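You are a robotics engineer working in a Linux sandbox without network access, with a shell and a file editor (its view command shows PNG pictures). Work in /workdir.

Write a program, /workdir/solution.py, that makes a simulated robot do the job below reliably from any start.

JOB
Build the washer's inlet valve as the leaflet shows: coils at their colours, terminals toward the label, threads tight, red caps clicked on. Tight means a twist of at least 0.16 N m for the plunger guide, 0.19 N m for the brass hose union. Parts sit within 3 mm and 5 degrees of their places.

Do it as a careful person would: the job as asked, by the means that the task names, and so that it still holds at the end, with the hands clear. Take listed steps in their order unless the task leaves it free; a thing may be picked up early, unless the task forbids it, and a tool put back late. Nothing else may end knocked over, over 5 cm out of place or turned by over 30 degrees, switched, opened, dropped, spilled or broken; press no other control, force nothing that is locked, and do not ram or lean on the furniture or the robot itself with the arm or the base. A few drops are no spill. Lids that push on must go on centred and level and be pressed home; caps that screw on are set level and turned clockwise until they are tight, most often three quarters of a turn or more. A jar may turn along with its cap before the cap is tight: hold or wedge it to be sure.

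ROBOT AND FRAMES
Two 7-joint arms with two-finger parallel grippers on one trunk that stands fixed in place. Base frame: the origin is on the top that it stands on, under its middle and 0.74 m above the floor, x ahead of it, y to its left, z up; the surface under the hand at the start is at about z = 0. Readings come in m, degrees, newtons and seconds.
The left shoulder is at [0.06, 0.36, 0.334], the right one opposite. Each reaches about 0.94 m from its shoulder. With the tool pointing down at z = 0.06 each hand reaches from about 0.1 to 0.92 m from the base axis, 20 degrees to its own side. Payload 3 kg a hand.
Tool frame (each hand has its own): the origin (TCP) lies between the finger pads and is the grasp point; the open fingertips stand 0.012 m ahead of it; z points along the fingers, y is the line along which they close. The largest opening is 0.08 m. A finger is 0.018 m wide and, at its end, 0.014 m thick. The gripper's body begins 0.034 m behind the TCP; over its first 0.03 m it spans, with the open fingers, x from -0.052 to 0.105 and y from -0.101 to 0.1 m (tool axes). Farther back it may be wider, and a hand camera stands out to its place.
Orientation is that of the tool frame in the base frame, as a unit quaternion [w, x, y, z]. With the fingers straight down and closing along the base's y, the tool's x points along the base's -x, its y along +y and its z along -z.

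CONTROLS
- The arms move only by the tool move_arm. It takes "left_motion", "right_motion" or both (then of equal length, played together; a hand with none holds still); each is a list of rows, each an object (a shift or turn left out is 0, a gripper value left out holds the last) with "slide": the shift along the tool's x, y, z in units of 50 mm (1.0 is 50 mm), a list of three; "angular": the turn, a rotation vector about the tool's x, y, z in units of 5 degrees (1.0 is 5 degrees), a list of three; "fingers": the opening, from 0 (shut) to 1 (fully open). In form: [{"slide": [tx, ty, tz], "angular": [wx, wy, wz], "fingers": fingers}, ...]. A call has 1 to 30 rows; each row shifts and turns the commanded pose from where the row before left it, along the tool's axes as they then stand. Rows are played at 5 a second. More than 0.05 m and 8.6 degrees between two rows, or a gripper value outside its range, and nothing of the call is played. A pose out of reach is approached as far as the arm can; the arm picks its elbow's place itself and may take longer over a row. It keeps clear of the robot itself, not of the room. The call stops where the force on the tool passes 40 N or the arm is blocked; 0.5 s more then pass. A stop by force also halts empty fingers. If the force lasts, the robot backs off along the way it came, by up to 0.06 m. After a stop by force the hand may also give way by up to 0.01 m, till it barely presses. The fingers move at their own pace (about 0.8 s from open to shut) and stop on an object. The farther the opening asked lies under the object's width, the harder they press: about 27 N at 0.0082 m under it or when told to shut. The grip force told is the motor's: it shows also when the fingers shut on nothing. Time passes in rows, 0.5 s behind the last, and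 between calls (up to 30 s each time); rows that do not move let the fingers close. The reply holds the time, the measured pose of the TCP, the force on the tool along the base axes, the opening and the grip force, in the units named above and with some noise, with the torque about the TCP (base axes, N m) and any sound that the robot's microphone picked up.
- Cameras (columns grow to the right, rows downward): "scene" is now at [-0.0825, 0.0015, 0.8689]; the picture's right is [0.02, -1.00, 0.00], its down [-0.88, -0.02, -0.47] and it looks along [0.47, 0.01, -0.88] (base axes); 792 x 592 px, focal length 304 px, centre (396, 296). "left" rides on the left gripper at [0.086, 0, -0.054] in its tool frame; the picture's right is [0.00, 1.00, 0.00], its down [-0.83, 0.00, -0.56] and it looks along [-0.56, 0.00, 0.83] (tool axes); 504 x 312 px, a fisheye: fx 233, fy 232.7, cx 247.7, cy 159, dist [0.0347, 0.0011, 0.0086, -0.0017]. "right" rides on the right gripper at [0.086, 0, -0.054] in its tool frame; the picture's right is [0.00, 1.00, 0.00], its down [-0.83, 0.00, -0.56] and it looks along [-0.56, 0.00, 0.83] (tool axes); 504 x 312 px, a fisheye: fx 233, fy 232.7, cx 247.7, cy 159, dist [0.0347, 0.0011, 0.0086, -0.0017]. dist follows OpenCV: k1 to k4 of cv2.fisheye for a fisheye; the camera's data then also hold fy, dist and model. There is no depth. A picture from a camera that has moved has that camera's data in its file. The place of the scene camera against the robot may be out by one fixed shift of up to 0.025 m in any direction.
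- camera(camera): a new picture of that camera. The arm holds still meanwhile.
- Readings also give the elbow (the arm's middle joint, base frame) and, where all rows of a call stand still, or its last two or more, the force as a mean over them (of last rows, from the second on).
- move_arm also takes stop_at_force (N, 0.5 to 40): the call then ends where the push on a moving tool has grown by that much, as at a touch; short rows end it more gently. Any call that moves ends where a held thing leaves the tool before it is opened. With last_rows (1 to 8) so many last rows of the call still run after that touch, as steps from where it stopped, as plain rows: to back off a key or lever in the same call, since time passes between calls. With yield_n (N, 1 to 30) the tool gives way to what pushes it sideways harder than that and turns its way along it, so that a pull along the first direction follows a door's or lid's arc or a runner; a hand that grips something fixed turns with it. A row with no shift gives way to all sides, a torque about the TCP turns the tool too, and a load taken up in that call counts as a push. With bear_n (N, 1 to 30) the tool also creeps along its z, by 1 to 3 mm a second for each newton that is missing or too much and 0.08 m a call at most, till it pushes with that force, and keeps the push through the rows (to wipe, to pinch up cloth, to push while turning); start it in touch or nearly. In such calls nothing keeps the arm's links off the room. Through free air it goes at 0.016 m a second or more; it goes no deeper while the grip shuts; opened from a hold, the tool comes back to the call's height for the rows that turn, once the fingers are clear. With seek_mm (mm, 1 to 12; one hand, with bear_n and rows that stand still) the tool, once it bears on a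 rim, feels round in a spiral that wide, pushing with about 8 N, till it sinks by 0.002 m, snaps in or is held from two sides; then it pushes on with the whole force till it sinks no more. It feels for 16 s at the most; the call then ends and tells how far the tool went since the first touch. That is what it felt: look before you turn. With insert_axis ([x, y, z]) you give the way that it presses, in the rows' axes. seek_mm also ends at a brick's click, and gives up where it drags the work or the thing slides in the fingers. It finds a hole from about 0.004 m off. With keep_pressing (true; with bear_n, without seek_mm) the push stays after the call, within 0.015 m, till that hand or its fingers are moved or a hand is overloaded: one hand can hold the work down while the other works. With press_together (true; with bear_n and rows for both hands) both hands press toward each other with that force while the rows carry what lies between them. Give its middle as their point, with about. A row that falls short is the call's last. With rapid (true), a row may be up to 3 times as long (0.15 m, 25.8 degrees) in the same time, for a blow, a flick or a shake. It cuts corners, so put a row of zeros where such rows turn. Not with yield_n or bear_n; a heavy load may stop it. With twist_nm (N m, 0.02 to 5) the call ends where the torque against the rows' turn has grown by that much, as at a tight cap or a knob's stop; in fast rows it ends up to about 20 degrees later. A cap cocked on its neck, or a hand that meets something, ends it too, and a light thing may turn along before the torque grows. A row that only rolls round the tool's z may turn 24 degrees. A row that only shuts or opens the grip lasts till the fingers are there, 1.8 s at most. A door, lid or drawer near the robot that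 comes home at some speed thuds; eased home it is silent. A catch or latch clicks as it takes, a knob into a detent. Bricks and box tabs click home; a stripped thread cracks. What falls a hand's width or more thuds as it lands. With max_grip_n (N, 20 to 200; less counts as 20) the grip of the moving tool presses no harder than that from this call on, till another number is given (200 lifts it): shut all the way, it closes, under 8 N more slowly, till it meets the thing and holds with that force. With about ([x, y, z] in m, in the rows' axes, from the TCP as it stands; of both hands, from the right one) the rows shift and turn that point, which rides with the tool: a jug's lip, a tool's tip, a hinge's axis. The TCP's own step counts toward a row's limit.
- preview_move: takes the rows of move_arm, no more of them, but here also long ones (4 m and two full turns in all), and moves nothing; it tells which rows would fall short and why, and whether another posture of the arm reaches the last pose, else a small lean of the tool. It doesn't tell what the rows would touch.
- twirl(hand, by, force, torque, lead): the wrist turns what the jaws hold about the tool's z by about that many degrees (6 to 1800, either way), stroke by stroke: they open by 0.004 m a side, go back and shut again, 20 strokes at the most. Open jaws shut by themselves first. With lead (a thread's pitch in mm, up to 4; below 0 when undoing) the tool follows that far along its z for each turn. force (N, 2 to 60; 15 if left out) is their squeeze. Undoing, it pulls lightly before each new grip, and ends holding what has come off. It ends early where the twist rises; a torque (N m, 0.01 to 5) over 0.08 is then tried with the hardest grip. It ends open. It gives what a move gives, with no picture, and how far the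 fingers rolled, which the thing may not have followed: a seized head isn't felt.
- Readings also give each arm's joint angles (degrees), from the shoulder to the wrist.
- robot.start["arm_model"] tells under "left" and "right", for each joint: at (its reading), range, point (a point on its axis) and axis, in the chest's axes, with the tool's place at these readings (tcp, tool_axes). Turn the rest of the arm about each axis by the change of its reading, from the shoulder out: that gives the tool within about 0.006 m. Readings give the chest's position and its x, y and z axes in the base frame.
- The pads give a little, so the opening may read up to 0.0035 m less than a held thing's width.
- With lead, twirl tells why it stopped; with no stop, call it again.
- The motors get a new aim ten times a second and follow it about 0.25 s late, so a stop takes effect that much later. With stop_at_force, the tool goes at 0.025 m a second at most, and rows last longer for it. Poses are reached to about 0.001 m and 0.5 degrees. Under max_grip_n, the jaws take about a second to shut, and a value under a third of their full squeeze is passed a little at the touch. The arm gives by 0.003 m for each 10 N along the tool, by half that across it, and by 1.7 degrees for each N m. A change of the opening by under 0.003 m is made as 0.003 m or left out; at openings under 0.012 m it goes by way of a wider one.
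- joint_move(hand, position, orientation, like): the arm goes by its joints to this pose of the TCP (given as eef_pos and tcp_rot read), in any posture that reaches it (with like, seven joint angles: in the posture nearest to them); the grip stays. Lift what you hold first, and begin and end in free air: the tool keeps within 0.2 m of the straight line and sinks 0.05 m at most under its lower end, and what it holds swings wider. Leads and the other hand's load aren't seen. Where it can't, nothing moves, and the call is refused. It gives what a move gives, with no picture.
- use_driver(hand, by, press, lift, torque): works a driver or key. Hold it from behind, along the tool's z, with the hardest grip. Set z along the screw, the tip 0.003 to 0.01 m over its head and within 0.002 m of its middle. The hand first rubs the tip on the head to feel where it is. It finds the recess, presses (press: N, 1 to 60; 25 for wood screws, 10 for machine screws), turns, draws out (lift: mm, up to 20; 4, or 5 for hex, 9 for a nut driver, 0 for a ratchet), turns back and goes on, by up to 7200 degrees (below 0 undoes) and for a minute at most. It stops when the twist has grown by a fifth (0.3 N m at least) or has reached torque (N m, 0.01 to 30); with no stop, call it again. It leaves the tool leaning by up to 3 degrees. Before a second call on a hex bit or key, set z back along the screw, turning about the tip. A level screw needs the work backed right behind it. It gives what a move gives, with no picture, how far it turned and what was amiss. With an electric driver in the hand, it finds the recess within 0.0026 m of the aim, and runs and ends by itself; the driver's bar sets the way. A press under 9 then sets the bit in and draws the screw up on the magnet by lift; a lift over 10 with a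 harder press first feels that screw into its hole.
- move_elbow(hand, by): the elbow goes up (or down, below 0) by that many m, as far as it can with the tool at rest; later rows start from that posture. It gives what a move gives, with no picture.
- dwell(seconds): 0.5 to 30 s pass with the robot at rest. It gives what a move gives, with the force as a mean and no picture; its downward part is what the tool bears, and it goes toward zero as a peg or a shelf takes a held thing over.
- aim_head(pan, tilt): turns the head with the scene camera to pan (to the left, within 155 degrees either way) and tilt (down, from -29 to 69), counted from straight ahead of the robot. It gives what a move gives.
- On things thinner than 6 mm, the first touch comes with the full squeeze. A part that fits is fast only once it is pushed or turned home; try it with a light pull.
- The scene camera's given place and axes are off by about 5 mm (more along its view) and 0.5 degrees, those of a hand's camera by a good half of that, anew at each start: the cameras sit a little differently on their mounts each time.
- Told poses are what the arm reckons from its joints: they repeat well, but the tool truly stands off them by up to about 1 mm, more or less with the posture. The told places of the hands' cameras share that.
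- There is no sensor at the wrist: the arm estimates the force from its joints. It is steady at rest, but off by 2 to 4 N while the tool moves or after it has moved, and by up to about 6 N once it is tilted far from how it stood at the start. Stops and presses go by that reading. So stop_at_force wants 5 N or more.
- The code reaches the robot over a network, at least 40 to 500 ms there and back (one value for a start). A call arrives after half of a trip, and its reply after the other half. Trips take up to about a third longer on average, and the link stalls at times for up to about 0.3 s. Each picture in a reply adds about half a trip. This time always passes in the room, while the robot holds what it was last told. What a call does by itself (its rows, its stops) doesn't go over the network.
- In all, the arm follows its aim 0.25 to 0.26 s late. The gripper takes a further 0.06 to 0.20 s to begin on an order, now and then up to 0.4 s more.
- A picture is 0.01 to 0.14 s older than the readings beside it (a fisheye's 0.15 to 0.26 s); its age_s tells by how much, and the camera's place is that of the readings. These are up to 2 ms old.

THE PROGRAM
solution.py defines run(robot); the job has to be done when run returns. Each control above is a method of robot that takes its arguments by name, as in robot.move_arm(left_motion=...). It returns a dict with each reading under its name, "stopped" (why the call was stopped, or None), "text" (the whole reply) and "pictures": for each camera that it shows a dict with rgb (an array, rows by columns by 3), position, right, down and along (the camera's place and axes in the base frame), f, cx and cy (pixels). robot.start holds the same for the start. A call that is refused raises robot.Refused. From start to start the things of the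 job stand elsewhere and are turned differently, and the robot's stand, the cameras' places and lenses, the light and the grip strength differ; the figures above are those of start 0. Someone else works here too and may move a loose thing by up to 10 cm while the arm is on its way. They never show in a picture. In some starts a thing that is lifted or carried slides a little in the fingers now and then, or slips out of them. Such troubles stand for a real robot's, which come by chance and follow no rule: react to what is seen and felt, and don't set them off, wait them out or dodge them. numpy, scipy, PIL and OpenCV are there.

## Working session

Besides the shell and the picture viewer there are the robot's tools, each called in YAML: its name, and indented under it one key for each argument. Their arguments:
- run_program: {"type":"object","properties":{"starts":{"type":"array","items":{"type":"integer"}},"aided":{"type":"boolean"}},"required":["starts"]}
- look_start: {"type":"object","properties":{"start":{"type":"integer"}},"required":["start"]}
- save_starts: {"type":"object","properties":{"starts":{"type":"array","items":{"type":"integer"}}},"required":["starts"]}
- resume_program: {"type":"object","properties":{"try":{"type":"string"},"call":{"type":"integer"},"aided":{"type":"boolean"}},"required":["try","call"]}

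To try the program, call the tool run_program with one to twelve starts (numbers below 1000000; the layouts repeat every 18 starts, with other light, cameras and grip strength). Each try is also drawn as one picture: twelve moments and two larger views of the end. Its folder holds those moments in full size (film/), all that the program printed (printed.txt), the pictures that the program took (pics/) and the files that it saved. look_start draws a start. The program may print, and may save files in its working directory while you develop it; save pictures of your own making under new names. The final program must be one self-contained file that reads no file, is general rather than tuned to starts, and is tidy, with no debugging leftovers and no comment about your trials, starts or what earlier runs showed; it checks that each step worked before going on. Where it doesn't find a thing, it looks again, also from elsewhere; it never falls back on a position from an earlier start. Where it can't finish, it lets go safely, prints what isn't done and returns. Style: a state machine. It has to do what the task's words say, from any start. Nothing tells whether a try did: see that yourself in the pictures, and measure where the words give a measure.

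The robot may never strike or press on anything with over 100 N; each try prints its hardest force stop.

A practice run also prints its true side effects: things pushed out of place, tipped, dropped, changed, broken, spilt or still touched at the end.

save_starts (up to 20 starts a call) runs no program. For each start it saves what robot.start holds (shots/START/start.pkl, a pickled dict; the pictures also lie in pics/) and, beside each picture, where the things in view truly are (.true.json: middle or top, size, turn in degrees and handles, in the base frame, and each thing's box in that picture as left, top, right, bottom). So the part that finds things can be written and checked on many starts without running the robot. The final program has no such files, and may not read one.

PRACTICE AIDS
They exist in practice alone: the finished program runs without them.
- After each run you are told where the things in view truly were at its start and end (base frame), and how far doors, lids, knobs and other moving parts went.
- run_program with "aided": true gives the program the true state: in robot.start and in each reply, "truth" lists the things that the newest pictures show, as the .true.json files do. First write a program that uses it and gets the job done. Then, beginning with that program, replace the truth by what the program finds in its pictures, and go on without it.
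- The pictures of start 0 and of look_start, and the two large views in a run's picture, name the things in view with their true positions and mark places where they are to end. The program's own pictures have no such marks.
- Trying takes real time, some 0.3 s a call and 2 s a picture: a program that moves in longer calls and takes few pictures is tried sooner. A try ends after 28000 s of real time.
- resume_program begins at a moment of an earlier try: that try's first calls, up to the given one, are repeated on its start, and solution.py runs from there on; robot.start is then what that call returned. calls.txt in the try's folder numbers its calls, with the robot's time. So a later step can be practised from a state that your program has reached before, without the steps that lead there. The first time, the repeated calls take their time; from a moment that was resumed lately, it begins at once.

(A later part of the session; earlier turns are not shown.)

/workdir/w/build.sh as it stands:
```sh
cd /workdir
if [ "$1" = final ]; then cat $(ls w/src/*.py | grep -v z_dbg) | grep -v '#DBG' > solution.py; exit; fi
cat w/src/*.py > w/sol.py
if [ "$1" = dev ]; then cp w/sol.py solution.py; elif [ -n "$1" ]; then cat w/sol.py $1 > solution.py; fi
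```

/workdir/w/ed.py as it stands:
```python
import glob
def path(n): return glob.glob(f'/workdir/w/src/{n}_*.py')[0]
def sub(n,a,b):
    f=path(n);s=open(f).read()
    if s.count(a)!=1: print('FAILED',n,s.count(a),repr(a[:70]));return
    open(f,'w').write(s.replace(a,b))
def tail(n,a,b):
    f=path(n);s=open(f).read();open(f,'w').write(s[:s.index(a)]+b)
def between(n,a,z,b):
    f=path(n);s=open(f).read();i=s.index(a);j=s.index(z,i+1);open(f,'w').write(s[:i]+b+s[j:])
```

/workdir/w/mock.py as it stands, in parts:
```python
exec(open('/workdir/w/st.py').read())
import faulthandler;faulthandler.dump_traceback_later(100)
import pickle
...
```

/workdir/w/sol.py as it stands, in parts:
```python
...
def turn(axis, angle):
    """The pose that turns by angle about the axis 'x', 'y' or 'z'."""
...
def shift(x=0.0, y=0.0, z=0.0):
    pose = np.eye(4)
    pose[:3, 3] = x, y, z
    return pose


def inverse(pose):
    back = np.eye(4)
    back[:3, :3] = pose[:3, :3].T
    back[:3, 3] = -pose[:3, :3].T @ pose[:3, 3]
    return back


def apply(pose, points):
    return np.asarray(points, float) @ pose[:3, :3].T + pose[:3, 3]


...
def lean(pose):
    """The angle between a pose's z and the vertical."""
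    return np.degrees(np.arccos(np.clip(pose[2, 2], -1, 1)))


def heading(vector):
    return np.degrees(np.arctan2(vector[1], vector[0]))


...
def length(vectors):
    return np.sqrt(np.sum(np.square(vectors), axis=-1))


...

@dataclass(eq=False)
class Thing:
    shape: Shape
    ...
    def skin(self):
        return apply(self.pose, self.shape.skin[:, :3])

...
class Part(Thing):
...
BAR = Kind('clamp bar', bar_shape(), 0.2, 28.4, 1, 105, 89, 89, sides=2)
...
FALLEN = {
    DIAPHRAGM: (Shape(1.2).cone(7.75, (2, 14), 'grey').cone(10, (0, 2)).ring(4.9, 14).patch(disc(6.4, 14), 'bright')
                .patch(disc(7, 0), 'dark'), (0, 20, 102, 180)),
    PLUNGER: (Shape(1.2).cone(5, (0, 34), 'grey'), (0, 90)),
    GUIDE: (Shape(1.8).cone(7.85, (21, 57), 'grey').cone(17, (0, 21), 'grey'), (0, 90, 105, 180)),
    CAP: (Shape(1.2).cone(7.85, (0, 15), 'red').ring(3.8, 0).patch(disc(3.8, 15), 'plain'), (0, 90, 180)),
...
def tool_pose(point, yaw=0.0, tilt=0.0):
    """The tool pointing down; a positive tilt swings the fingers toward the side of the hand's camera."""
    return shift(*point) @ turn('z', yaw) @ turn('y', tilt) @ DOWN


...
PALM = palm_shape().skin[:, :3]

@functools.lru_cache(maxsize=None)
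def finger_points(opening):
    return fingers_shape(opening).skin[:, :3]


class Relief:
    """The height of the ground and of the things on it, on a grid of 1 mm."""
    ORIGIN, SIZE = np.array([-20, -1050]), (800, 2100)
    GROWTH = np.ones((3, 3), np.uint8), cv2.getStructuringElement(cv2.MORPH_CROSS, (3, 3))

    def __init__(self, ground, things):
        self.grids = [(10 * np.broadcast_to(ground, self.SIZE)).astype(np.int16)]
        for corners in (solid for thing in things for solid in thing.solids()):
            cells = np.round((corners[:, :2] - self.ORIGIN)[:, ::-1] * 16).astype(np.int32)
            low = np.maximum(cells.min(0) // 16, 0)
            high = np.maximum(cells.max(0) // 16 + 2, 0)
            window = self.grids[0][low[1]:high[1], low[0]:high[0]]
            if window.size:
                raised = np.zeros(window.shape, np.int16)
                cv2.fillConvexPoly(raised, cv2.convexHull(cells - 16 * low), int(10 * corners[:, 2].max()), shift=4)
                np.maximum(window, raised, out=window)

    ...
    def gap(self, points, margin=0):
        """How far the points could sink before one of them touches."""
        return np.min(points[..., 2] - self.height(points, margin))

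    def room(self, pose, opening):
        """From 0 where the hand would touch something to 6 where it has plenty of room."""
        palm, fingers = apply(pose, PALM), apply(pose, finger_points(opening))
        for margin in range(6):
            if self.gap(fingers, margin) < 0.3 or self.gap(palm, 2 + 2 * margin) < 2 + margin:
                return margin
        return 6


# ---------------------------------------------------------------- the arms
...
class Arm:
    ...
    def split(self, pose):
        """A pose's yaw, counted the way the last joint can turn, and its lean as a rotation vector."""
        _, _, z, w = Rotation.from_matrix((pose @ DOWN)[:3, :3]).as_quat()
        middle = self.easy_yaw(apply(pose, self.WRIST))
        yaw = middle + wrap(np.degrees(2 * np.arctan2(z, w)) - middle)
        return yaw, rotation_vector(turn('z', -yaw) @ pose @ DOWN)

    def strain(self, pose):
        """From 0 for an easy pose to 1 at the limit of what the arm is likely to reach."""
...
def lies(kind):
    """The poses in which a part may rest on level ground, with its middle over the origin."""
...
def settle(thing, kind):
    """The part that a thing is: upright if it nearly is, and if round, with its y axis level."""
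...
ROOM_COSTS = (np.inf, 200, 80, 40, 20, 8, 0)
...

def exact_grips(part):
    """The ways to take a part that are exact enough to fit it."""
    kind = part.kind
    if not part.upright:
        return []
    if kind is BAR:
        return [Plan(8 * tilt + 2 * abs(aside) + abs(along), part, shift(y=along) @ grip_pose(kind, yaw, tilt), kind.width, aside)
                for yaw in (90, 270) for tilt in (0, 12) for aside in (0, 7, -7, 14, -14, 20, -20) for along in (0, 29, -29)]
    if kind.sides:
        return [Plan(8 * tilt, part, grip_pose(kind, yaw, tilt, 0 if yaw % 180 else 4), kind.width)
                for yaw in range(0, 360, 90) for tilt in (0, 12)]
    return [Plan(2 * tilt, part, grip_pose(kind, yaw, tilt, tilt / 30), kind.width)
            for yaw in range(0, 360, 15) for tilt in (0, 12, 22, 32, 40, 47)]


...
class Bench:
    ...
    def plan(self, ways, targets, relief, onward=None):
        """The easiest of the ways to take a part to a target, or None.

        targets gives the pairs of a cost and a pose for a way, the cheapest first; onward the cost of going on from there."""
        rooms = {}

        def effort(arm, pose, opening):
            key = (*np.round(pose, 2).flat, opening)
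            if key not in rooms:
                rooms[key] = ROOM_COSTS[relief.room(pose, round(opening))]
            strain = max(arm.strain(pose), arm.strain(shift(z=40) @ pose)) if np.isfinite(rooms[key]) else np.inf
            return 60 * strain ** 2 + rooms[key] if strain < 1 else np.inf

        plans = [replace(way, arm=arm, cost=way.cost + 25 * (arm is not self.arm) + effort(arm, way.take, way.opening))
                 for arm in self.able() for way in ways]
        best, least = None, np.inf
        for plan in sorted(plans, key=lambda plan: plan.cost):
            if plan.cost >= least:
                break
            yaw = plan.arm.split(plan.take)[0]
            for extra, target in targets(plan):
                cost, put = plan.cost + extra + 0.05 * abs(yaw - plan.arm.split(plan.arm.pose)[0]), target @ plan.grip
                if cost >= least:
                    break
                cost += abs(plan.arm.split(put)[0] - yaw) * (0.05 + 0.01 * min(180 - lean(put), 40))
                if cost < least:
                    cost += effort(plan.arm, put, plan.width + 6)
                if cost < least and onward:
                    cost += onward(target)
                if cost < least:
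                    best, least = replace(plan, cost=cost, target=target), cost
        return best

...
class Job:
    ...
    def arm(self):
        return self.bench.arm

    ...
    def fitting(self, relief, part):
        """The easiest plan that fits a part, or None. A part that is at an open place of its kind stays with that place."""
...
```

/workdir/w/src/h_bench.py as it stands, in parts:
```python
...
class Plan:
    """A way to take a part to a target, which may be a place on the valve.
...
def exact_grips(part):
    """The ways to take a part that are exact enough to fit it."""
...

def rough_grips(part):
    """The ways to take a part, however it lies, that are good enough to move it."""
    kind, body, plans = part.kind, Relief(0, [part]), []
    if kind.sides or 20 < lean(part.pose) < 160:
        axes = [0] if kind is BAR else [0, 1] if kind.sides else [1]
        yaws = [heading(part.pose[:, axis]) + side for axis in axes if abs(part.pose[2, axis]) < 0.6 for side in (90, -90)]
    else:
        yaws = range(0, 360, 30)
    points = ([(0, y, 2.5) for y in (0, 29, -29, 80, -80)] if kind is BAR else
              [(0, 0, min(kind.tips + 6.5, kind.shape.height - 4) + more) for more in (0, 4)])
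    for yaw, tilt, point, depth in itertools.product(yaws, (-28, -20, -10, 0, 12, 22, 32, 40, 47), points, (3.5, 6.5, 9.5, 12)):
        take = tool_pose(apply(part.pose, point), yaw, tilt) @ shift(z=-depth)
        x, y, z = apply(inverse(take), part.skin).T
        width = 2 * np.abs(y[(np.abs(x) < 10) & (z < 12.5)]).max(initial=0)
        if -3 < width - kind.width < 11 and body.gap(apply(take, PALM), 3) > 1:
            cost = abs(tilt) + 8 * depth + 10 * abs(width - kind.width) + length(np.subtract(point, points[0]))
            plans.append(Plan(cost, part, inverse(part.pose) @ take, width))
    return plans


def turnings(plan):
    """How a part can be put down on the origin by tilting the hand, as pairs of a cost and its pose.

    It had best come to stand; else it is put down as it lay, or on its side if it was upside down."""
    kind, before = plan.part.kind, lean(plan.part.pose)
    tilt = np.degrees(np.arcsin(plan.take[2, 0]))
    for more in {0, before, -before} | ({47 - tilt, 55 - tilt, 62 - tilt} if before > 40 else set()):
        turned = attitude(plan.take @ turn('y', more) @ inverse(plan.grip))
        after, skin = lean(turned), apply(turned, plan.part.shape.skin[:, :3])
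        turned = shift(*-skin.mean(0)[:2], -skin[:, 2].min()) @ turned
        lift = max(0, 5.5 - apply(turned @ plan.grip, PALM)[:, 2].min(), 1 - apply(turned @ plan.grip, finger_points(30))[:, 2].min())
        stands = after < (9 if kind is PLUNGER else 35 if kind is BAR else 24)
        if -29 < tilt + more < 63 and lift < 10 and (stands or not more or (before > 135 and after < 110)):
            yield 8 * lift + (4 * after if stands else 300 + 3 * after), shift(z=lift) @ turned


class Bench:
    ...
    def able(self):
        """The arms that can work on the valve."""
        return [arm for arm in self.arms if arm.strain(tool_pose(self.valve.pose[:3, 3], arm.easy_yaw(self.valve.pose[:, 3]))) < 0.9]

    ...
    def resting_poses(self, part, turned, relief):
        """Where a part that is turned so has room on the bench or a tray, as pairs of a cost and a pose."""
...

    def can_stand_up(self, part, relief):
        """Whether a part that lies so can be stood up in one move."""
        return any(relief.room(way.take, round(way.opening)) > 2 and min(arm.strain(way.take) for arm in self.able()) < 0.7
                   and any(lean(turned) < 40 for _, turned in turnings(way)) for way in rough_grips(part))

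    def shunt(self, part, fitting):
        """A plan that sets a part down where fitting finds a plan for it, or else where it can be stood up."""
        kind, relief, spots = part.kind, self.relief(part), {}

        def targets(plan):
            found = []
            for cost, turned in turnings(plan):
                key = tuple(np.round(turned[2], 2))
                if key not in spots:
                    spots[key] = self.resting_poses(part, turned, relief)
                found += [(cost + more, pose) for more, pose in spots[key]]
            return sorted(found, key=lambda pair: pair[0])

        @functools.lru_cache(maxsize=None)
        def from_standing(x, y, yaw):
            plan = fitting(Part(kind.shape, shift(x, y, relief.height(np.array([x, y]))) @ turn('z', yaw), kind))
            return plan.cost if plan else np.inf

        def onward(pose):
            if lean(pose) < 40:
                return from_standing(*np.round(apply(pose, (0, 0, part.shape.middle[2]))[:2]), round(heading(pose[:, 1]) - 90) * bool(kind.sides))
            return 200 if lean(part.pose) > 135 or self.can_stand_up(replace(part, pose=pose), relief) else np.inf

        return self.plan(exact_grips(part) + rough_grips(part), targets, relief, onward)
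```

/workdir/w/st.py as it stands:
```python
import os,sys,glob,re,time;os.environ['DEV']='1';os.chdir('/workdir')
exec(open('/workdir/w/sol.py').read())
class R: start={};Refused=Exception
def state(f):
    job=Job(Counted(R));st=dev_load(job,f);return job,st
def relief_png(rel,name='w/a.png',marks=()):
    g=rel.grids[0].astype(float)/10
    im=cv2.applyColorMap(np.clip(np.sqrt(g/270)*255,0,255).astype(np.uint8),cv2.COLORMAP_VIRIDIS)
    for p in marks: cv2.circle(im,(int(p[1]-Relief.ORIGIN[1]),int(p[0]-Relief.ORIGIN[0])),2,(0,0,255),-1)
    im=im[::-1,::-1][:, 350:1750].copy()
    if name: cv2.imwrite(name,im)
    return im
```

```bash
cd /workdir/w; python3 - <<'E'
from ed import *
between('h','def rough_grips(part):','def turnings(plan):','''def rough_grips(part):
    """The ways to take a part, however it lies, that are good enough to move it."""
    kind, body, plans = part.kind, Relief(0, [part]), []
    lying, height = 20 < lean(part.pose) < 160, kind.shape.height
    if kind.sides or lying:
        axes = [0] if kind is BAR else [0, 1] if kind.sides else [1]
        yaws = [heading(part.pose[:, axis]) + side for axis in axes if abs(part.pose[2, axis]) < 0.6 for side in (90, -90)]
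    else:
        yaws = range(0, 360, 30)
    points = ([(0, y, 2.5) for y in (0, 29, -29, 80, -80)] if kind is BAR else
              [(0, 0, min(kind.tips + 6.5, height - 4) + more) for more in (0, 4)])
    holds = [(length(np.subtract(point, points[0])), yaw, point, kind.width) for yaw in yaws for point in points]
    if lying and kind is not BAR and abs(part.pose[2, 2]) < 0.3:
        holds += [(100, heading(part.pose[:, 2]) + side, (0, 0, height / 2), height) for side in (90, -90)]
    for (cost, yaw, point, size), tilt, depth in itertools.product(holds, (-28, -20, -10, 0, 12, 22, 32, 40, 47), (3.5, 6.5, 9.5, 12)):
        take = tool_pose(apply(part.pose, point), yaw, tilt) @ shift(z=-depth)
        x, y, z = apply(inverse(take), part.skin).T
        width = 2 * np.abs(y[(np.abs(x) < 10) & (z < 12.5)]).max(initial=0)
        if -3 < width - size < 11 and body.gap(apply(take, PALM), 3) > 1:
            plans.append(Plan(cost + abs(tilt) + 8 * depth + 10 * abs(width - size), part, inverse(part.pose) @ take, width))
    return plans


''')
sub('h','(4 * after if stands else 300 + 3 * after)','(4 * after if stands else 500 + 3 * after)')
between('h','    def can_stand_up(','    def shunt(','')
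tail('h','    def shunt(','''    def shunt(self, part, fitting):
        """A plan that sets a part down where fitting finds a plan for it, or else where it can be stood up."""
        kind, relief, spots, known = part.kind, self.relief(part), {}, {}
        ways = exact_grips(part) + rough_grips(part)
        raising = [way for way in ways if any(lean(turned) < 40 for _, turned in turnings(way))]

        def targets(plan):
            found = []
            for cost, turned in turnings(plan):
                key = tuple(np.round(turned[2], 2))
                if key not in spots:
                    spots[key] = self.resting_poses(part, turned, relief)
                found += [(cost + more, pose) for more, pose in spots[key]]
            return sorted(found, key=lambda pair: pair[0])

        def from_standing(x, y, yaw):
            plan = fitting(Part(kind.shape, shift(x, y, relief.height(np.array([x, y]))) @ turn('z', yaw), kind))
            return plan.cost if plan else np.inf

        def from_lying(pose):
            strains = [max(arm.strain(pose @ way.grip), arm.strain(pose @ way.grip @ turn('y', -75)))
                       if relief.room(pose @ way.grip, round(way.opening)) > 2 else np.inf for way in raising for arm in self.able()]
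            return 0 if min(strains, default=np.inf) < 0.8 or lean(part.pose) > 135 else np.inf

        def onward(pose):
            stands, middle = lean(pose) < 40, np.round(apply(pose, (0, 0, part.shape.middle[2]))[:2] / 4) * 4
            key = (stands, *middle, round(heading(pose[:, 1]) - 90) * (kind.sides > 0 or not stands))
            if key not in known:
                known[key] = from_standing(*key[1:]) if stands else from_lying(pose)
            return known[key]

        return self.plan(ways, targets, relief, onward)
''')
E
cd ..; bash w/build.sh; cat > w/t31.py <<'E'
exec(open('/workdir/w/st.py').read())
import cProfile,pstats
J,_=state(sys.argv[1]);b=J.bench
for a in b.arms:
    if a.mount is None: a.mount=np.eye(4)
b.loose=[p for p in b.loose if p.kind is not BAR]
for spec in sys.argv[2:]:
    name,v=spec.split(':');x,y,tilt,yaw=eval(v)
    old=[p for p in b.loose if p.kind.name==name][0];k=old.kind;b.loose.remove(old)
    z=Relief(0,[b.valve,*b.trays]).height(np.array([x,y,0.]))
    pose=shift(x,y,z)@turn('z',yaw)@min(lies(k),key=lambda q:abs(lean(q)-tilt))
    for i in range(4):
        part=settle(Thing(FALLEN[k][0],pose),k);b.loose.append(part);t0=time.time()
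        p=J.fitting(b.relief(part),part) or b.shunt(part,functools.partial(J.fitting,b.relief(part)))
        b.loose.remove(part)
        if not p: print(spec,'NO PLAN',f'{time.time()-t0:.0f}s');break
        print(spec,f'{time.time()-t0:.0f}s',p.arm.side,f'cost {p.cost:.0f} w {p.width:.0f} lean {lean(p.part.pose):.0f}>{lean(p.target):.0f} yaw {p.arm.split(p.take)[0]:.0f}>{p.arm.split(p.target @ p.grip)[0]:.0f} tilt {np.degrees(np.arcsin(p.take[2, 0])):.0f}>{np.degrees(np.arcsin((p.target @ p.grip)[2, 0])):.0f} to', p.target[:3, 3],flush=True)
        if p.place: break
        pose=p.target
        if lean(pose)<40: pose=shift(*pose[:2,3])@turn('z',heading(pose[:,1])-90)
        else: pose=shift(z=-Thing(FALLEN[k][0],pose).skin[:,2].min())@pose
    b.loose.append(old)
E
grep -n "turn('y', more)" w/src/h_bench.py; timeout 200 python3 w/t31.py runs/041_start22/st_49.pkl "diaphragm:220,60,102,40" "diaphragm:300,151,102,10" "plunger:290,70,90,10" "plunger guide:200,-60,105,200" "blue coil:300,-70,90,30"
```

```text
83:        turned = attitude(plan.take @ turn('y', more) @ inverse(plan.grip))
diaphragm:220,60,102,40 1s left cost 984 w 18 lean 102>102 yaw -50>-60 tilt -0>-0 to [198.7  -3.   11. ]
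diaphragm:220,60,102,40 3s left cost 340 w 15 lean 102>20 yaw -150>-240 tilt -20>62 to [202.5   1.4  12.7]
diaphragm:220,60,102,40 0s left cost 6 w 16 lean 0>0 yaw -60>-60 tilt -0>-0 to [363.5  57.6  46. ]
diaphragm:300,151,102,10 NO PLAN 0s
plunger:290,70,90,10 1s left cost 896 w 10 lean 90>90 yaw 10>-30 tilt -0>-0 to [188.7   8.3   4.8]
plunger:290,70,90,10 2s left cost 190 w 10 lean 90>8 yaw -210>-240 tilt -20>62 to [202.3   1.8   0.7]
plunger:290,70,90,10 0s left cost 4 w 10 lean 0>0 yaw -30>-30 tilt -0>-0 to [363.5  57.6  51. ]
plunger guide:200,-60,105,200 1s right cost 901 w 15 lean 105>105 yaw 20>60 tilt 12>12 to [234.3  18.4  22.4]
plunger guide:200,-60,105,200 6s right cost 233 w 15 lean 105>23 yaw 60>60 tilt -20>62 to [207.9  67.3   6.6]
plunger guide:200,-60,105,200 1s left cost 10 w 16 lean 0>0 yaw -15>-15 tilt -0>-0 to [363.5  57.6  49. ]
blue coil:300,-70,90,30 2s left cost 853 w 36 lean 90>90 yaw -150>-210 tilt 12>12 to [211.9  26.5  18. ]
blue coil:300,-70,90,30 2s left cost 205 w 36 lean 90>18 yaw -210>-240 tilt -10>62 to [204.3  -1.7   5.6]
blue coil:300,-70,90,30 0s left cost 13 w 36 lean 0>0 yaw -150>-90 tilt -0>-0 to [363.5  57.6  63. ]
```

```bash
cd /workdir/w; python3 - <<'E'
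from ed import *
sub('h',"turn('y', -75)","turn('y', 75)")
sub('h',"""        holds += [(100, heading(part.pose[:, 2]) + side, (0, 0, height / 2), height) for side in (90, -90)]""","""        holds += [(100 + 10 * abs(off), heading(part.pose[:, 2]) + side, (0, off, height / 2), height)
                  for side in (90, -90) for off in (0, 5, -5)[:1 if kind.sides else 3]]""")
E
cd ..; bash w/build.sh;  timeout 200 python3 w/t31.py runs/041_start22/st_49.pkl "diaphragm:220,60,102,40" "diaphragm:300,150,102,10" "plunger:300,154,90,10" "plunger:290,70,90,10" "red cap:230,-60,180,10" "flow limiter:220,-20,90,100" "strainer:200,60,101,0" "hose union:220,0,103,0"; (timeout 200 python3 -u w/mock.py runs/041_start22/st_49.pkl "diaphragm:220,60,102,40" "plunger:290,70,90,10" "plunger guide:200,-60,105,200" "blue coil:300,-70,90,30" > w/m1.txt 2>&1 &) ; timeout 200 python3 -u w/mock.py runs/041_start21/st_49.pkl "clamp bar:200,0,0,0" "red cap:230,-60,180,10" "flow limiter:220,-20,90,100" "strainer:200,60,101,0" "hose union:220,0,103,0" > w/m2.txt 2>&1; sleep 2; grep -v File w/m1.txt | cut -c1-200 | tail -30; echo; grep -v File w/m2.txt| cut -c1-200 | tail -30
```

```text
diaphragm:220,60,102,40 2s left cost 988 w 18 lean 102>102 yaw -50>-0 tilt -0>-0 to [223.5  14.2  11. ]
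diaphragm:220,60,102,40 4s left cost 372 w 15 lean 102>20 yaw -90>-60 tilt -20>62 to [164.5  98.1  12.7]
diaphragm:220,60,102,40 0s left cost 34 w 16 lean 0>0 yaw -60>-60 tilt 12>12 to [363.5  57.6  46. ]
diaphragm:300,150,102,10 1s left cost 1046 w 18 lean 102>102 yaw -80>-210 tilt -0>-0 to [226.2   4.5  11. ]
diaphragm:300,150,102,10 9s right cost 312 w 15 lean 102>19 yaw 60>60 tilt -28>55 to [164.4  21.4   3.6]
diaphragm:300,150,102,10 0s left cost 29 w 16 lean 0>0 yaw -15>-45 tilt 12>12 to [363.5  57.6  46. ]
plunger:300,154,90,10 1s left cost 1098 w 34 lean 90>90 yaw -80>-210 tilt -0>-0 to [232.   14.4   4.8]
plunger:300,154,90,10 5s right cost 221 w 10 lean 90>8 yaw 60>60 tilt -20>62 to [204.7  41.8   0.7]
plunger:300,154,90,10 1s left cost 1 w 10 lean 0>0 yaw -30>-30 tilt -0>-0 to [363.5  57.6  51. ]
plunger:290,70,90,10 2s left cost 900 w 10 lean 90>90 yaw 10>-120 tilt -0>-0 to [232.   14.4   4.8]
plunger:290,70,90,10 5s right cost 221 w 10 lean 90>8 yaw 60>60 tilt -20>62 to [204.7  41.8   0.7]
plunger:290,70,90,10 1s left cost 1 w 10 lean 0>0 yaw -30>-30 tilt -0>-0 to [363.5  57.6  51. ]
red cap:230,-60,180,10 3s right cost 1094 w 16 lean 180>105 yaw 30>35 tilt -20>55 to [130.    4.5  18.1]
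red cap:230,-60,180,10 2s left cost 920 w 16 lean 105>105 yaw -145>-120 tilt -20>-20 to [207.4 -13.3  12. ]
red cap:230,-60,180,10 6s right cost 382 w 16 lean 105>23 yaw 60>60 tilt -20>62 to [185.1  42.6  12.5]
red cap:230,-60,180,10 0s left cost 4 w 16 lean 0>0 yaw -15>-15 tilt -0>-0 to [363.6 101.6  94. ]
flow limiter:220,-20,90,100 9s left cost 301 w 18 lean 90>15 yaw -80>-60 tilt -28>47 to [205.   57.2   2.4]
flow limiter:220,-20,90,100 0s left cost 2 w 18 lean 0>0 yaw -15>-15 tilt -0>-0 to [301.5  -0.4  36. ]
strainer:200,60,101,0 3s left cost 300 w 14 lean 101>19 yaw -180>-240 tilt -20>62 to [202.    2.3   4.8]
strainer:200,60,101,0 0s left cost 3 w 14 lean 0>0 yaw -15>-15 tilt -0>-0 to [301.5  -0.4  55. ]
hose union:220,0,103,0 2s left cost 850 w 26 lean 103>103 yaw -0>-120 tilt -0>-0 to [235.3  20.2  21.4]
hose union:220,0,103,0 6s right cost 185 w 26 lean 103>13 yaw 60>60 tilt -28>62 to [206.3  64.5   3.9]
hose union:220,0,103,0 0s left cost 7 w 26 lean 0>0 yaw -15>-15 tilt -0>-0 to [301.5  -0.4  46. ]
INSERT: mock
4s !! INSERT: mock
16s == [146] diaphragm t0 left cost 1042 at [214.8  55.6  10.4] lean 102>102 yaw -50>-0 tilt -0>-0 aside 0 to [223.5  74.2  10.4] q3 5.70
26s == [185] diaphragm t0 left cost 945 at [223.5  74.2  10.4] lean 102>102 yaw -90>-0 tilt -0>-0 aside 0 to [249.   59.7  10.4] q3 5.70
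39s == [224] diaphragm t0 left cost 480 at [249.   59.7  10.4] lean 102>20 yaw -0>-60 tilt -20>62 aside 0 to [124.5  38.2  12.7] q3 5.70
INSERT: mock
50s !! INSERT: mock
62s == [368] plunger t0 right cost 941 at [273.3  67.   16.3] lean 90>90 yaw 10>180 tilt -10>-10 aside 0 to [240.6  99.7   4.8] q3 0.70
70s == [407] plunger t0 right cost 888 at [240.6  99.7   4.8] lean 90>90 yaw 180>180 tilt -10>-10 aside 0 to [240.6  99.7   5. ] q3 0.70
78s == [446] plunger t0 right cost 888 at [240.6  99.7   5. ] lean 90>90 yaw 180>180 tilt -10>-10 aside 0 to [240.6  99.7   5. ] q3 0.70
85s == [485] plunger t0 right cost 888 at [240.6  99.7   5. ] lean 90>90 yaw 180>180 tilt -10>-10 aside 0 to [240.6  99.7   5. ] q3 0.70
93s == [524] plunger t0 right cost 888 at [240.6  99.7   5. ] lean 90>90 yaw 180>180 tilt -10>-10 aside 0 to [240.6  99.7   5. ] q3 0.70
Timeout (0:01:40)!
Thread 0x00007f959db08780 (most recent call first):
101s == [563] plunger t0 right cost 888 at [240.6  99.7   5. ] lean 90>90 yaw 180>180 tilt -10>-10 aside 0 to [240.6  99.7   5. ] q3 0.70
108s == [602] plunger t0 right cost 888 at [240.6  99.7   5. ] lean 90>90 yaw 180>180 tilt -10>-10 aside 0 to [240.6  99.7   5. ] q3 0.70
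116s == [641] plunger t0 right cost 888 at [240.6  99.7   5. ] lean 90>90 yaw 180>180 tilt -10>-10 aside 0 to [240.6  99.7   5. ] q3 0.70
123s == [680] plunger t0 right cost 888 at [240.6  99.7   5. ] lean 90>90 yaw 180>180 tilt -10>-10 aside 0 to [240.6  99.7   5. ] q3 0.70
130s == [719] plunger t0 right cost 888 at [240.6  99.7   5. ] lean 90>90 yaw 180>180 tilt -10>-10 aside 0 to [240.6  99.7   5. ] q3 0.70
138s == [758] plunger t0 right cost 888 at [240.6  99.7   5. ] lean 90>90 yaw 180>180 tilt -10>-10 aside 0 to [240.6  99.7   5. ] q3 0.70
146s == [797] plunger t0 right cost 888 at [240.6  99.7   5. ] lean 90>90 yaw 180>180 tilt -10>-10 aside 0 to [240.6  99.7   5. ] q3 0.70
153s == [836] plunger t0 right cost 888 at [240.6  99.7   5. ] lean 90>90 yaw 180>180 tilt -10>-10 aside 0 to [240.6  99.7   5. ] q3 0.70
162s == [875] plunger t0 right cost 888 at [240.6  99.7   5. ] lean 90>90 yaw 180>180 tilt -10>-10 aside 0 to [240.6  99.7   5. ] q3 0.70
169s == [914] plunger t0 right cost 888 at [240.6  99.7   5. ] lean 90>90 yaw 180>180 tilt -10>-10 aside 0 to [240.6  99.7   5. ] q3 0.70
177s == [953] plunger t0 right cost 888 at [240.6  99.7   5. ] lean 90>90 yaw 180>180 tilt -10>-10 aside 0 to [240.6  99.7   5. ] q3 0.70
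Not done: plunger, plunger guide, plunger guide, plunger guide, blue coil, yellow coil, green coil, clamp bar, red cap, red cap, flow limiter, strainer, hose union

SET_DOWN: mock
7s !! SET_DOWN: mock
INSERT: mock
45s !! INSERT: mock
54s == [643] red cap t0 right cost 1070 at [230. -60.  15.] lean 180>105 yaw 30>65 tilt -20>55 aside 0 to [188.7 -52.4  18.1] q3 0.70
65s == [683] red cap t0 right cost 912 at [188.7 -52.4  18.1] lean 105>105 yaw 65>30 tilt -0>-0 aside 0 to [232.3 -55.6  12.2] q3 0.70
76s == [721] red cap t0 right cost 351 at [232.3 -55.6  12.2] lean 105>22 yaw 30>60 tilt -28>55 aside 0 to [166.9 -76.9   8.8] q3 0.70
INSERT: mock
83s !! INSERT: mock
Timeout (0:01:40)!
Thread 0x00007f5bcc4a5780 (most recent call first):
113s == [814] flow limiter t0 left cost 263 at [222.2 -32.3   9.1] lean 90>23 yaw -80>-30 tilt -20>47 aside 0 to [169.3 -61.9   3.6] q3 5.70
INSERT: mock
121s !! INSERT: mock
132s == [916] strainer t0 right cost 1026 at [189.7  60.   10.4] lean 101>101 yaw 90>210 tilt -0>-0 aside 0 to [229.7 -67.2  10.4] q3 0.70
151s == [954] strainer t0 left cost 365 at [229.7 -67.2  10.4] lean 101>18 yaw -60>-60 tilt -28>55 aside 0 to [146.7 -22.    1.8] q3 5.70
INSERT: mock
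159s !! INSERT: mock
167s == [1053] hose union t0 left cost 862 at [192.7   0.   21.4] lean 103>103 yaw -180>-60 tilt -0>-0 aside 0 to [237.2 -80.1  21.4] q3 5.70
192s == [1093] hose union t0 left cost 238 at [237.2 -80.1  21.4] lean 103>13 yaw -60>-60 tilt -28>62 aside 0 to [148.1  35.6   3.9] q3 5.70
```

```bash
cd /workdir/w; python3 - <<'E'
from ed import *
sub('e',"""        self.grids = [(10 * np.broadcast_to(ground, self.SIZE)).astype(np.int16)]
""","""        self.grids, self.rooms = [(10 * np.broadcast_to(ground, self.SIZE)).astype(np.int16)], {}
""")
tail('e',"    def room(self, pose, opening):",'''    def room(self, pose, opening):
        """From 0 where the hand would touch something to 6 where it has plenty of room."""
        key = (np.round(pose, 2).tobytes(), round(opening))
        if key not in self.rooms:
            palm, fingers = apply(pose, PALM), apply(pose, finger_points(round(opening)))
            self.rooms[key] = next((margin for margin in range(6) if self.gap(fingers, margin) < 0.3
                                    or self.gap(palm, 2 + 2 * margin) < 2 + margin), 6)
        return self.rooms[key]
''')
between('h','''        rooms = {}

        def effort''','''        best, least = None''','''        plans = [replace(way, arm=arm, cost=way.cost + 25 * (arm is not self.arm) + effort(arm, way.take, way.opening, relief))
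                 for arm in self.able() for way in ways]
''')
sub('h',"effort(plan.arm, put, plan.width + 6)","effort(plan.arm, put, plan.width + 6, relief)")
sub('h','''def exact_grips(part):''','''def effort(arm, pose, opening, relief):
    """What it costs an arm to come down to a pose."""
    cramp = ROOM_COSTS[relief.room(pose, opening)]
    strain = max(arm.strain(pose), arm.strain(shift(z=40) @ pose)) if np.isfinite(cramp) else np.inf
    return 60 * strain ** 2 + cramp if strain < 1 else np.inf


def exact_grips(part):''')
sub('h',"""        raising = [way for way in ways if any(lean(turned) < 40 for _, turned in turnings(way))]
""","")
between('h','        def from_lying(pose):','        def onward(pose):','''        @functools.lru_cache(maxsize=None)
        def raises(way, arm):
            return any(lean(pose) < 40 and effort(arm, pose @ way.grip, way.width + 6, relief) < 200 and np.isfinite(onward(pose))
                       for _, pose in targets(way) if pose[2, 2] > 0.7)

        def from_lying(pose):
            return 0 if lean(part.pose) > 135 or any(effort(arm, pose @ way.grip, way.opening, relief) < 90 and raises(way, arm)
                                                     for way in raising for arm in self.able()) else np.inf

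''')
sub('h',"""        ways = exact_grips(part) + rough_grips(part)
""","""        ways = exact_grips(part) + rough_grips(part)
        raising = [way for way in ways if any(lean(turned) < 40 for _, turned in turnings(way))]
""")
sub('h',"for _, pose in targets(way) if pose[2, 2] > 0.7)","for _, pose in targets(way))")
sub('h',"@dataclass\nclass Plan:","@dataclass(eq=False)\nclass Plan:")
E
cd ..; bash w/build.sh; sed -i 's/dump_traceback_later(100)/dump_traceback_later(1000)/' w/mock.py; (timeout 280 python3 -u w/mock.py runs/041_start22/st_49.pkl "diaphragm:220,60,102,40" "plunger:290,70,90,10" "plunger guide:200,-60,105,200" "blue coil:300,-70,90,30" > w/m1.txt 2>&1 &) ; timeout 280 python3 -u w/mock.py runs/041_start21/st_49.pkl "clamp bar:200,0,0,0" "red cap:230,-60,180,10" "flow limiter:220,-20,90,100" "strainer:200,60,101,0" "hose union:220,0,103,0" > w/m2.txt 2>&1; sleep 2; grep -v File w/m1.txt | cut -c1-200 | tail -30; echo; grep -v File w/m2.txt| cut -c1-200 | tail -30
```

```text
INSERT: mock
5s !! INSERT: mock
17s == [146] diaphragm t0 left cost 1040 at [214.8  55.6  10.4] lean 102>102 yaw -50>-30 tilt -0>-0 aside 0 to [220.8  75.   10.4] q3 5.70
32s == [185] diaphragm t0 left cost 508 at [220.8  75.   10.4] lean 102>20 yaw -120>-60 tilt -20>62 aside 0 to [124.5  38.2  11.5] q3 5.70
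INSERT: mock
42s !! INSERT: mock
54s == [329] plunger t0 right cost 939 at [273.3  67.   16.3] lean 90>90 yaw 10>90 tilt -10>-10 aside 0 to [163.4 -57.2   4.8] q3 0.70
66s == [367] plunger t0 left cost 395 at [163.4 -57.2   4.8] lean 90>8 yaw -90>-240 tilt -20>62 aside 0 to [242.3   1.8   0.7] q3 5.70
INSERT: mock
77s !! INSERT: mock
95s == [640] plunger guide t0 right cost 940 at [225.9 -50.6  22.1] lean 105>105 yaw 20>180 tilt -0>-0 aside 0 to [121.8 -60.1  22.1] q3 0.70
113s == [682] plunger guide t0 right cost 265 at [121.8 -60.1  22.1] lean 105>23 yaw 180>180 tilt -20>62 aside 0 to [ 474.4 -220.6    6.6] q3 0.70
INSERT: mock
121s !! INSERT: mock
147s == [917] blue coil t0 left cost 919 at [288.7 -76.5  29.5] lean 90>90 yaw -150>-150 tilt 22>22 aside 0 to [211.9  93.   18. ] q3 5.70
174s == [956] blue coil t0 left cost 292 at [211.9  93.   18. ] lean 90>15 yaw -150>-240 tilt -20>55 aside 0 to [ 304.4 -242.5    8.7] q3 5.70
The inlet valve is built.

SET_DOWN: mock
7s !! SET_DOWN: mock
INSERT: mock
45s !! INSERT: mock
54s == [643] red cap t0 right cost 1070 at [230. -60.  15.] lean 180>105 yaw 30>65 tilt -20>55 aside 0 to [188.7 -52.4  18.1] q3 0.70
64s == [683] red cap t0 right cost 912 at [188.7 -52.4  18.1] lean 105>105 yaw 65>30 tilt -0>-0 aside 0 to [232.3 -55.6  12.2] q3 0.70
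75s == [721] red cap t0 right cost 351 at [232.3 -55.6  12.2] lean 105>22 yaw 30>60 tilt -28>55 aside 0 to [166.9 -76.9   8.8] q3 0.70
INSERT: mock
83s !! INSERT: mock
114s == [814] flow limiter t0 left cost 263 at [222.2 -32.3   9.1] lean 90>23 yaw -80>-30 tilt -20>47 aside 0 to [169.3 -61.9   3.6] q3 5.70
INSERT: mock
121s !! INSERT: mock
131s == [916] strainer t0 right cost 1022 at [189.7  60.   10.4] lean 101>101 yaw 90>120 tilt -0>-0 aside 0 to [197.7 -64.   10.4] q3 0.70
144s == [954] strainer t0 right cost 461 at [197.7 -64.   10.4] lean 101>19 yaw 210>240 tilt -20>62 aside 0 to [203.9  17.8   8.6] q3 0.70
INSERT: mock
152s !! INSERT: mock
163s == [1049] hose union t0 right cost 858 at [192.7   0.   21.4] lean 103>103 yaw 180>210 tilt -0>-0 aside 0 to [184.8 -91.5  21.4] q3 0.70
178s == [1088] hose union t0 right cost 368 at [184.8 -91.5  21.4] lean 103>21 yaw 210>240 tilt -20>62 aside 0 to [181.   -7.2   6.2] q3 0.70
The inlet valve is built.
```

```bash
cd /workdir; bash w/build.sh dev
```

```text
(no output)
```

run_program:
  starts: [24,25,26,27]

```text
start 24: the program ran to its end; ended at 1763 s after 794 calls; force stops 0; side effects: none; picture: runs/043_start24/film.png
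truly, at the start (base frame, m): rubber diaphragm middle [0.249, 0.27, 0.011], turned 93.0 degrees; blue coil middle [0.362, -0.297, 0.017], turned -70.0 degrees; rubber diaphragm middle [0.295, 0.272, 0.011], turned 93.0 degrees; steel plunger middle [0.322, 0.207, 0.021], turned 93.0 degrees; yellow coil middle [0.436, -0.28, 0.017], turned -84.0 degrees; rubber diaphragm middle [0.341, 0.274, 0.011], turned 93.0 degrees; steel plunger middle [0.372, 0.21, 0.021], turned 93.0 degrees; green coil middle [0.287, -0.312, 0.017], turned -74.0 degrees; clamp bar middle [0.465, 0.013, 0.017], turned -93.0 degrees; flow limiter middle [0.394, 0.277, 0.017], turned 93.0 degrees; mesh strainer middle [0.442, 0.213, 0.015], turned 93.0 degrees; plunger guide middle [0.27, -0.249, 0.033], turned 102.0 degrees; plunger guide middle [0.335, -0.235, 0.033], turned 102.0 degrees; plunger guide middle [0.399, -0.222, 0.033], turned 102.0 degrees; push cap middle [0.466, -0.208, 0.012], turned 102.0 degrees; push cap middle [0.486, -0.265, 0.012], turned 102.0 degrees
truly, at the end (base frame, m): blue coil middle [0.359, 0.059, 0.076], turned -90.0 degrees; yellow coil middle [0.359, 0.001, 0.076], turned -92.0 degrees; green coil middle [0.358, -0.058, 0.076], turned -95.0 degrees; clamp bar middle [0.365, 0.001, 0.092], turned -90.0 degrees; plunger guide middle [0.365, -0.058, 0.071], turned 101.0 degrees; plunger guide middle [0.365, 0.0, 0.071], turned 103.0 degrees; plunger guide middle [0.365, 0.058, 0.071], turned 104.0 degrees; push cap middle [0.365, 0.102, 0.102], turned 102.0 degrees; push cap middle [0.365, -0.102, 0.102], turned 103.0 degrees; brass hose union middle [0.303, 0.0, 0.069], turned 102.0 degrees; thumb nut middle [0.323, 0.612, 0.088], turned -90.0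 degrees; pump housing middle [0.311, 0.56, 0.091], turned -90.0 degrees; thumb nut middle [0.323, 0.508, 0.088], turned -90.0 degrees; red scrap tray middle [0.333, 0.73, 0.015], turned -90.0 degrees; drain pump leaflet middle [0.612, 0.56, 0.133], turned -90.0 degrees; new impeller middle [0.313, 0.42, 0.012], turned -70.0 degrees
The inlet valve is built.

start 25: the program ran to its end; ended at 1941 s after 919 calls; force stops 0; side effects: none; picture: runs/043_start25/film.png
truly, at the start (base frame, m): rubber diaphragm middle [0.179, 0.256, 0.011], turned 90.0 degrees; blue coil middle [0.347, -0.285, 0.017], turned -64.0 degrees; rubber diaphragm middle [0.225, 0.256, 0.011], turned 90.0 degrees; steel plunger middle [0.25, 0.19, 0.021], turned 90.0 degrees; yellow coil middle [0.418, -0.26, 0.017], turned -78.0 degrees; rubber diaphragm middle [0.271, 0.256, 0.011], turned 90.0 degrees; steel plunger middle [0.3, 0.19, 0.021], turned 90.0 degrees; green coil middle [0.274, -0.308, 0.017], turned -68.0 degrees; clamp bar middle [0.471, 0.053, 0.017], turned -82.0 degrees; flow limiter middle [0.324, 0.257, 0.017], turned 90.0 degrees; mesh strainer middle [0.37, 0.191, 0.015], turned 90.0 degrees; plunger guide middle [0.251, -0.247, 0.033], turned 108.0 degrees; plunger guide middle [0.313, -0.226, 0.033], turned 108.0 degrees; plunger guide middle [0.376, -0.206, 0.033], turned 108.0 degrees; push cap middle [0.441, -0.185, 0.012], turned 108.0 degrees; push cap middle [0.467, -0.239, 0.012], turned 108.0 degrees
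truly, at the end (base frame, m): blue coil middle [0.358, 0.058, 0.076], turned -93.0 degrees; yellow coil middle [0.358, 0.001, 0.076], turned -91.0 degrees; green coil middle [0.359, -0.057, 0.076], turned -94.0 degrees; clamp bar middle [0.365, 0.001, 0.092], turned -90.0 degrees; flow limiter middle [0.303, 0.0, 0.049], turned 76.0 degrees; mesh strainer middle [0.303, 0.0, 0.066], turned 45.0 degrees; plunger guide middle [0.365, -0.058, 0.071], turned 114.0 degrees; plunger guide middle [0.365, 0.0, 0.071], turned 108.0 degrees; plunger guide middle [0.365, 0.058, 0.071], turned 109.0 degrees; push cap middle [0.365, -0.102, 0.102], turned 108.0 degrees; push cap middle [0.365, 0.102, 0.102], turned 108.0 degrees; brass hose union middle [0.303, 0.0, 0.069], turned 97.0 degrees; thumb nut middle [0.323, 0.612, 0.088], turned -90.0 degrees; pump housing middle [0.311, 0.56, 0.091], turned -90.0 degrees; thumb nut middle [0.323, 0.508, 0.088], turned -90.0 degrees; red scrap tray middle [0.333, 0.73, 0.015], turned -90.0 degrees
GRASP: the diaphragm is not in the fingers
GRASP: the part slipped out of the fingers
GRASP: the part slipped out of the fingers
GRASP: the part slipped out of the fingers
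The inlet valve is built.

start 26: the program ran to its end; ended at 1796 s after 900 calls; force stops 0; side effects: none; picture: runs/043_start26/film.png
truly, at the start (base frame, m): rubber diaphragm middle [0.226, 0.308, 0.011], turned 86.0 degrees; steel plunger middle [0.241, 0.24, 0.021], turned 86.0 degrees; blue coil middle [0.242, -0.26, 0.017], turned -87.0 degrees; rubber diaphragm middle [0.272, 0.304, 0.011], turned 86.0 degrees; steel plunger middle [0.291, 0.237, 0.021], turned 86.0 degrees; yellow coil middle [0.317, -0.265, 0.017], turned -101.0 degrees; rubber diaphragm middle [0.317, 0.301, 0.011], turned 86.0 degrees; steel plunger middle [0.341, 0.233, 0.021], turned 86.0 degrees; green coil middle [0.166, -0.253, 0.017], turned -91.0 degrees; clamp bar middle [0.466, 0.015, 0.017], turned -96.0 degrees; flow limiter middle [0.37, 0.298, 0.017], turned 86.0 degrees; mesh strainer middle [0.411, 0.229, 0.015], turned 86.0 degrees; plunger guide middle [0.168, -0.187, 0.033], turned 85.0 degrees; plunger guide middle [0.234, -0.193, 0.033], turned 85.0 degrees; plunger guide middle [0.3, -0.199, 0.033], turned 85.0 degrees; push cap middle [0.367, -0.205, 0.012], turned 85.0 degrees
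truly, at the end (base frame, m): blue coil middle [0.358, 0.058, 0.076], turned -95.0 degrees; yellow coil middle [0.359, 0.0, 0.076], turned -89.0 degrees; green coil middle [0.358, -0.059, 0.076], turned -90.0 degrees; clamp bar middle [0.365, -0.001, 0.092], turned -90.0 degrees; mesh strainer middle [0.304, 0.0, 0.066], turned 57.0 degrees; plunger guide middle [0.365, -0.058, 0.071], turned 88.0 degrees; plunger guide middle [0.365, 0.0, 0.071], turned 83.0 degrees; plunger guide middle [0.365, 0.058, 0.071], turned 84.0 degrees; push cap middle [0.365, -0.102, 0.102], turned 85.0 degrees; push cap middle [0.365, 0.102, 0.102], turned 86.0 degrees; brass hose union middle [0.303, 0.0, 0.069], turned 86.0 degrees; thumb nut middle [0.323, 0.612, 0.088], turned -90.0 degrees; pump housing middle [0.311, 0.56, 0.091], turned -90.0 degrees; thumb nut middle [0.323, 0.508, 0.088], turned -90.0 degrees; red scrap tray middle [0.333, 0.73, 0.015], turned -90.0 degrees; drain pump leaflet middle [0.612, 0.56, 0.133], turned -90.0 degrees
INSERT: the part slipped out of the fingers
SET_DOWN: the part slipped out of the fingers
The inlet valve is built.

start 27: the program ran to its end; ended at 1813 s after 831 calls; force stops 1, the hardest at 40 N; side effects: none; picture: runs/043_start27/film.png
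truly, at the start (base frame, m): rubber diaphragm middle [0.155, 0.25, 0.011], turned 94.0 degrees; steel plunger middle [0.179, 0.185, 0.021], turned 94.0 degrees; blue coil middle [0.276, -0.274, 0.017], turned -75.0 degrees; rubber diaphragm middle [0.201, 0.253, 0.011], turned 94.0 degrees; steel plunger middle [0.229, 0.189, 0.021], turned 94.0 degrees; yellow coil middle [0.351, -0.262, 0.017], turned -89.0 degrees; rubber diaphragm middle [0.247, 0.256, 0.011], turned 94.0 degrees; steel plunger middle [0.279, 0.192, 0.021], turned 94.0 degrees; green coil middle [0.201, -0.283, 0.017], turned -79.0 degrees; clamp bar middle [0.461, 0.037, 0.017], turned -87.0 degrees; flow limiter middle [0.299, 0.26, 0.017], turned 94.0 degrees; mesh strainer middle [0.349, 0.197, 0.015], turned 94.0 degrees; plunger guide middle [0.189, -0.218, 0.033], turned 97.0 degrees; plunger guide middle [0.254, -0.21, 0.033], turned 97.0 degrees; plunger guide middle [0.32, -0.202, 0.033], turned 97.0 degrees; push cap middle [0.387, -0.193, 0.012], turned 97.0 degrees
truly, at the end (base frame, m): blue coil middle [0.359, 0.058, 0.076], turned -91.0 degrees; yellow coil middle [0.359, 0.0, 0.076], turned -88.0 degrees; green coil middle [0.358, -0.058, 0.076], turned -90.0 degrees; clamp bar middle [0.365, 0.001, 0.092], turned -90.0 degrees; flow limiter middle [0.302, 0.0, 0.049], turned 93.0 degrees; mesh strainer middle [0.302, 0.0, 0.066], turned 33.0 degrees; plunger guide middle [0.365, -0.058, 0.071], turned 109.0 degrees; plunger guide middle [0.365, 0.0, 0.071], turned 99.0 degrees; plunger guide middle [0.365, 0.058, 0.071], turned 97.0 degrees; push cap middle [0.365, 0.102, 0.102], turned 97.0 degrees; push cap middle [0.365, -0.102, 0.102], turned 98.0 degrees; brass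 hose union middle [0.303, 0.0, 0.069], turned 94.0 degrees; thumb nut middle [0.323, 0.612, 0.088], turned -90.0 degrees; pump housing middle [0.311, 0.56, 0.091], turned -90.0 degrees; thumb nut middle [0.323, 0.508, 0.088], turned -90.0 degrees; red scrap tray middle [0.333, 0.73, 0.015], turned -90.0 degrees
The inlet valve is built.
```

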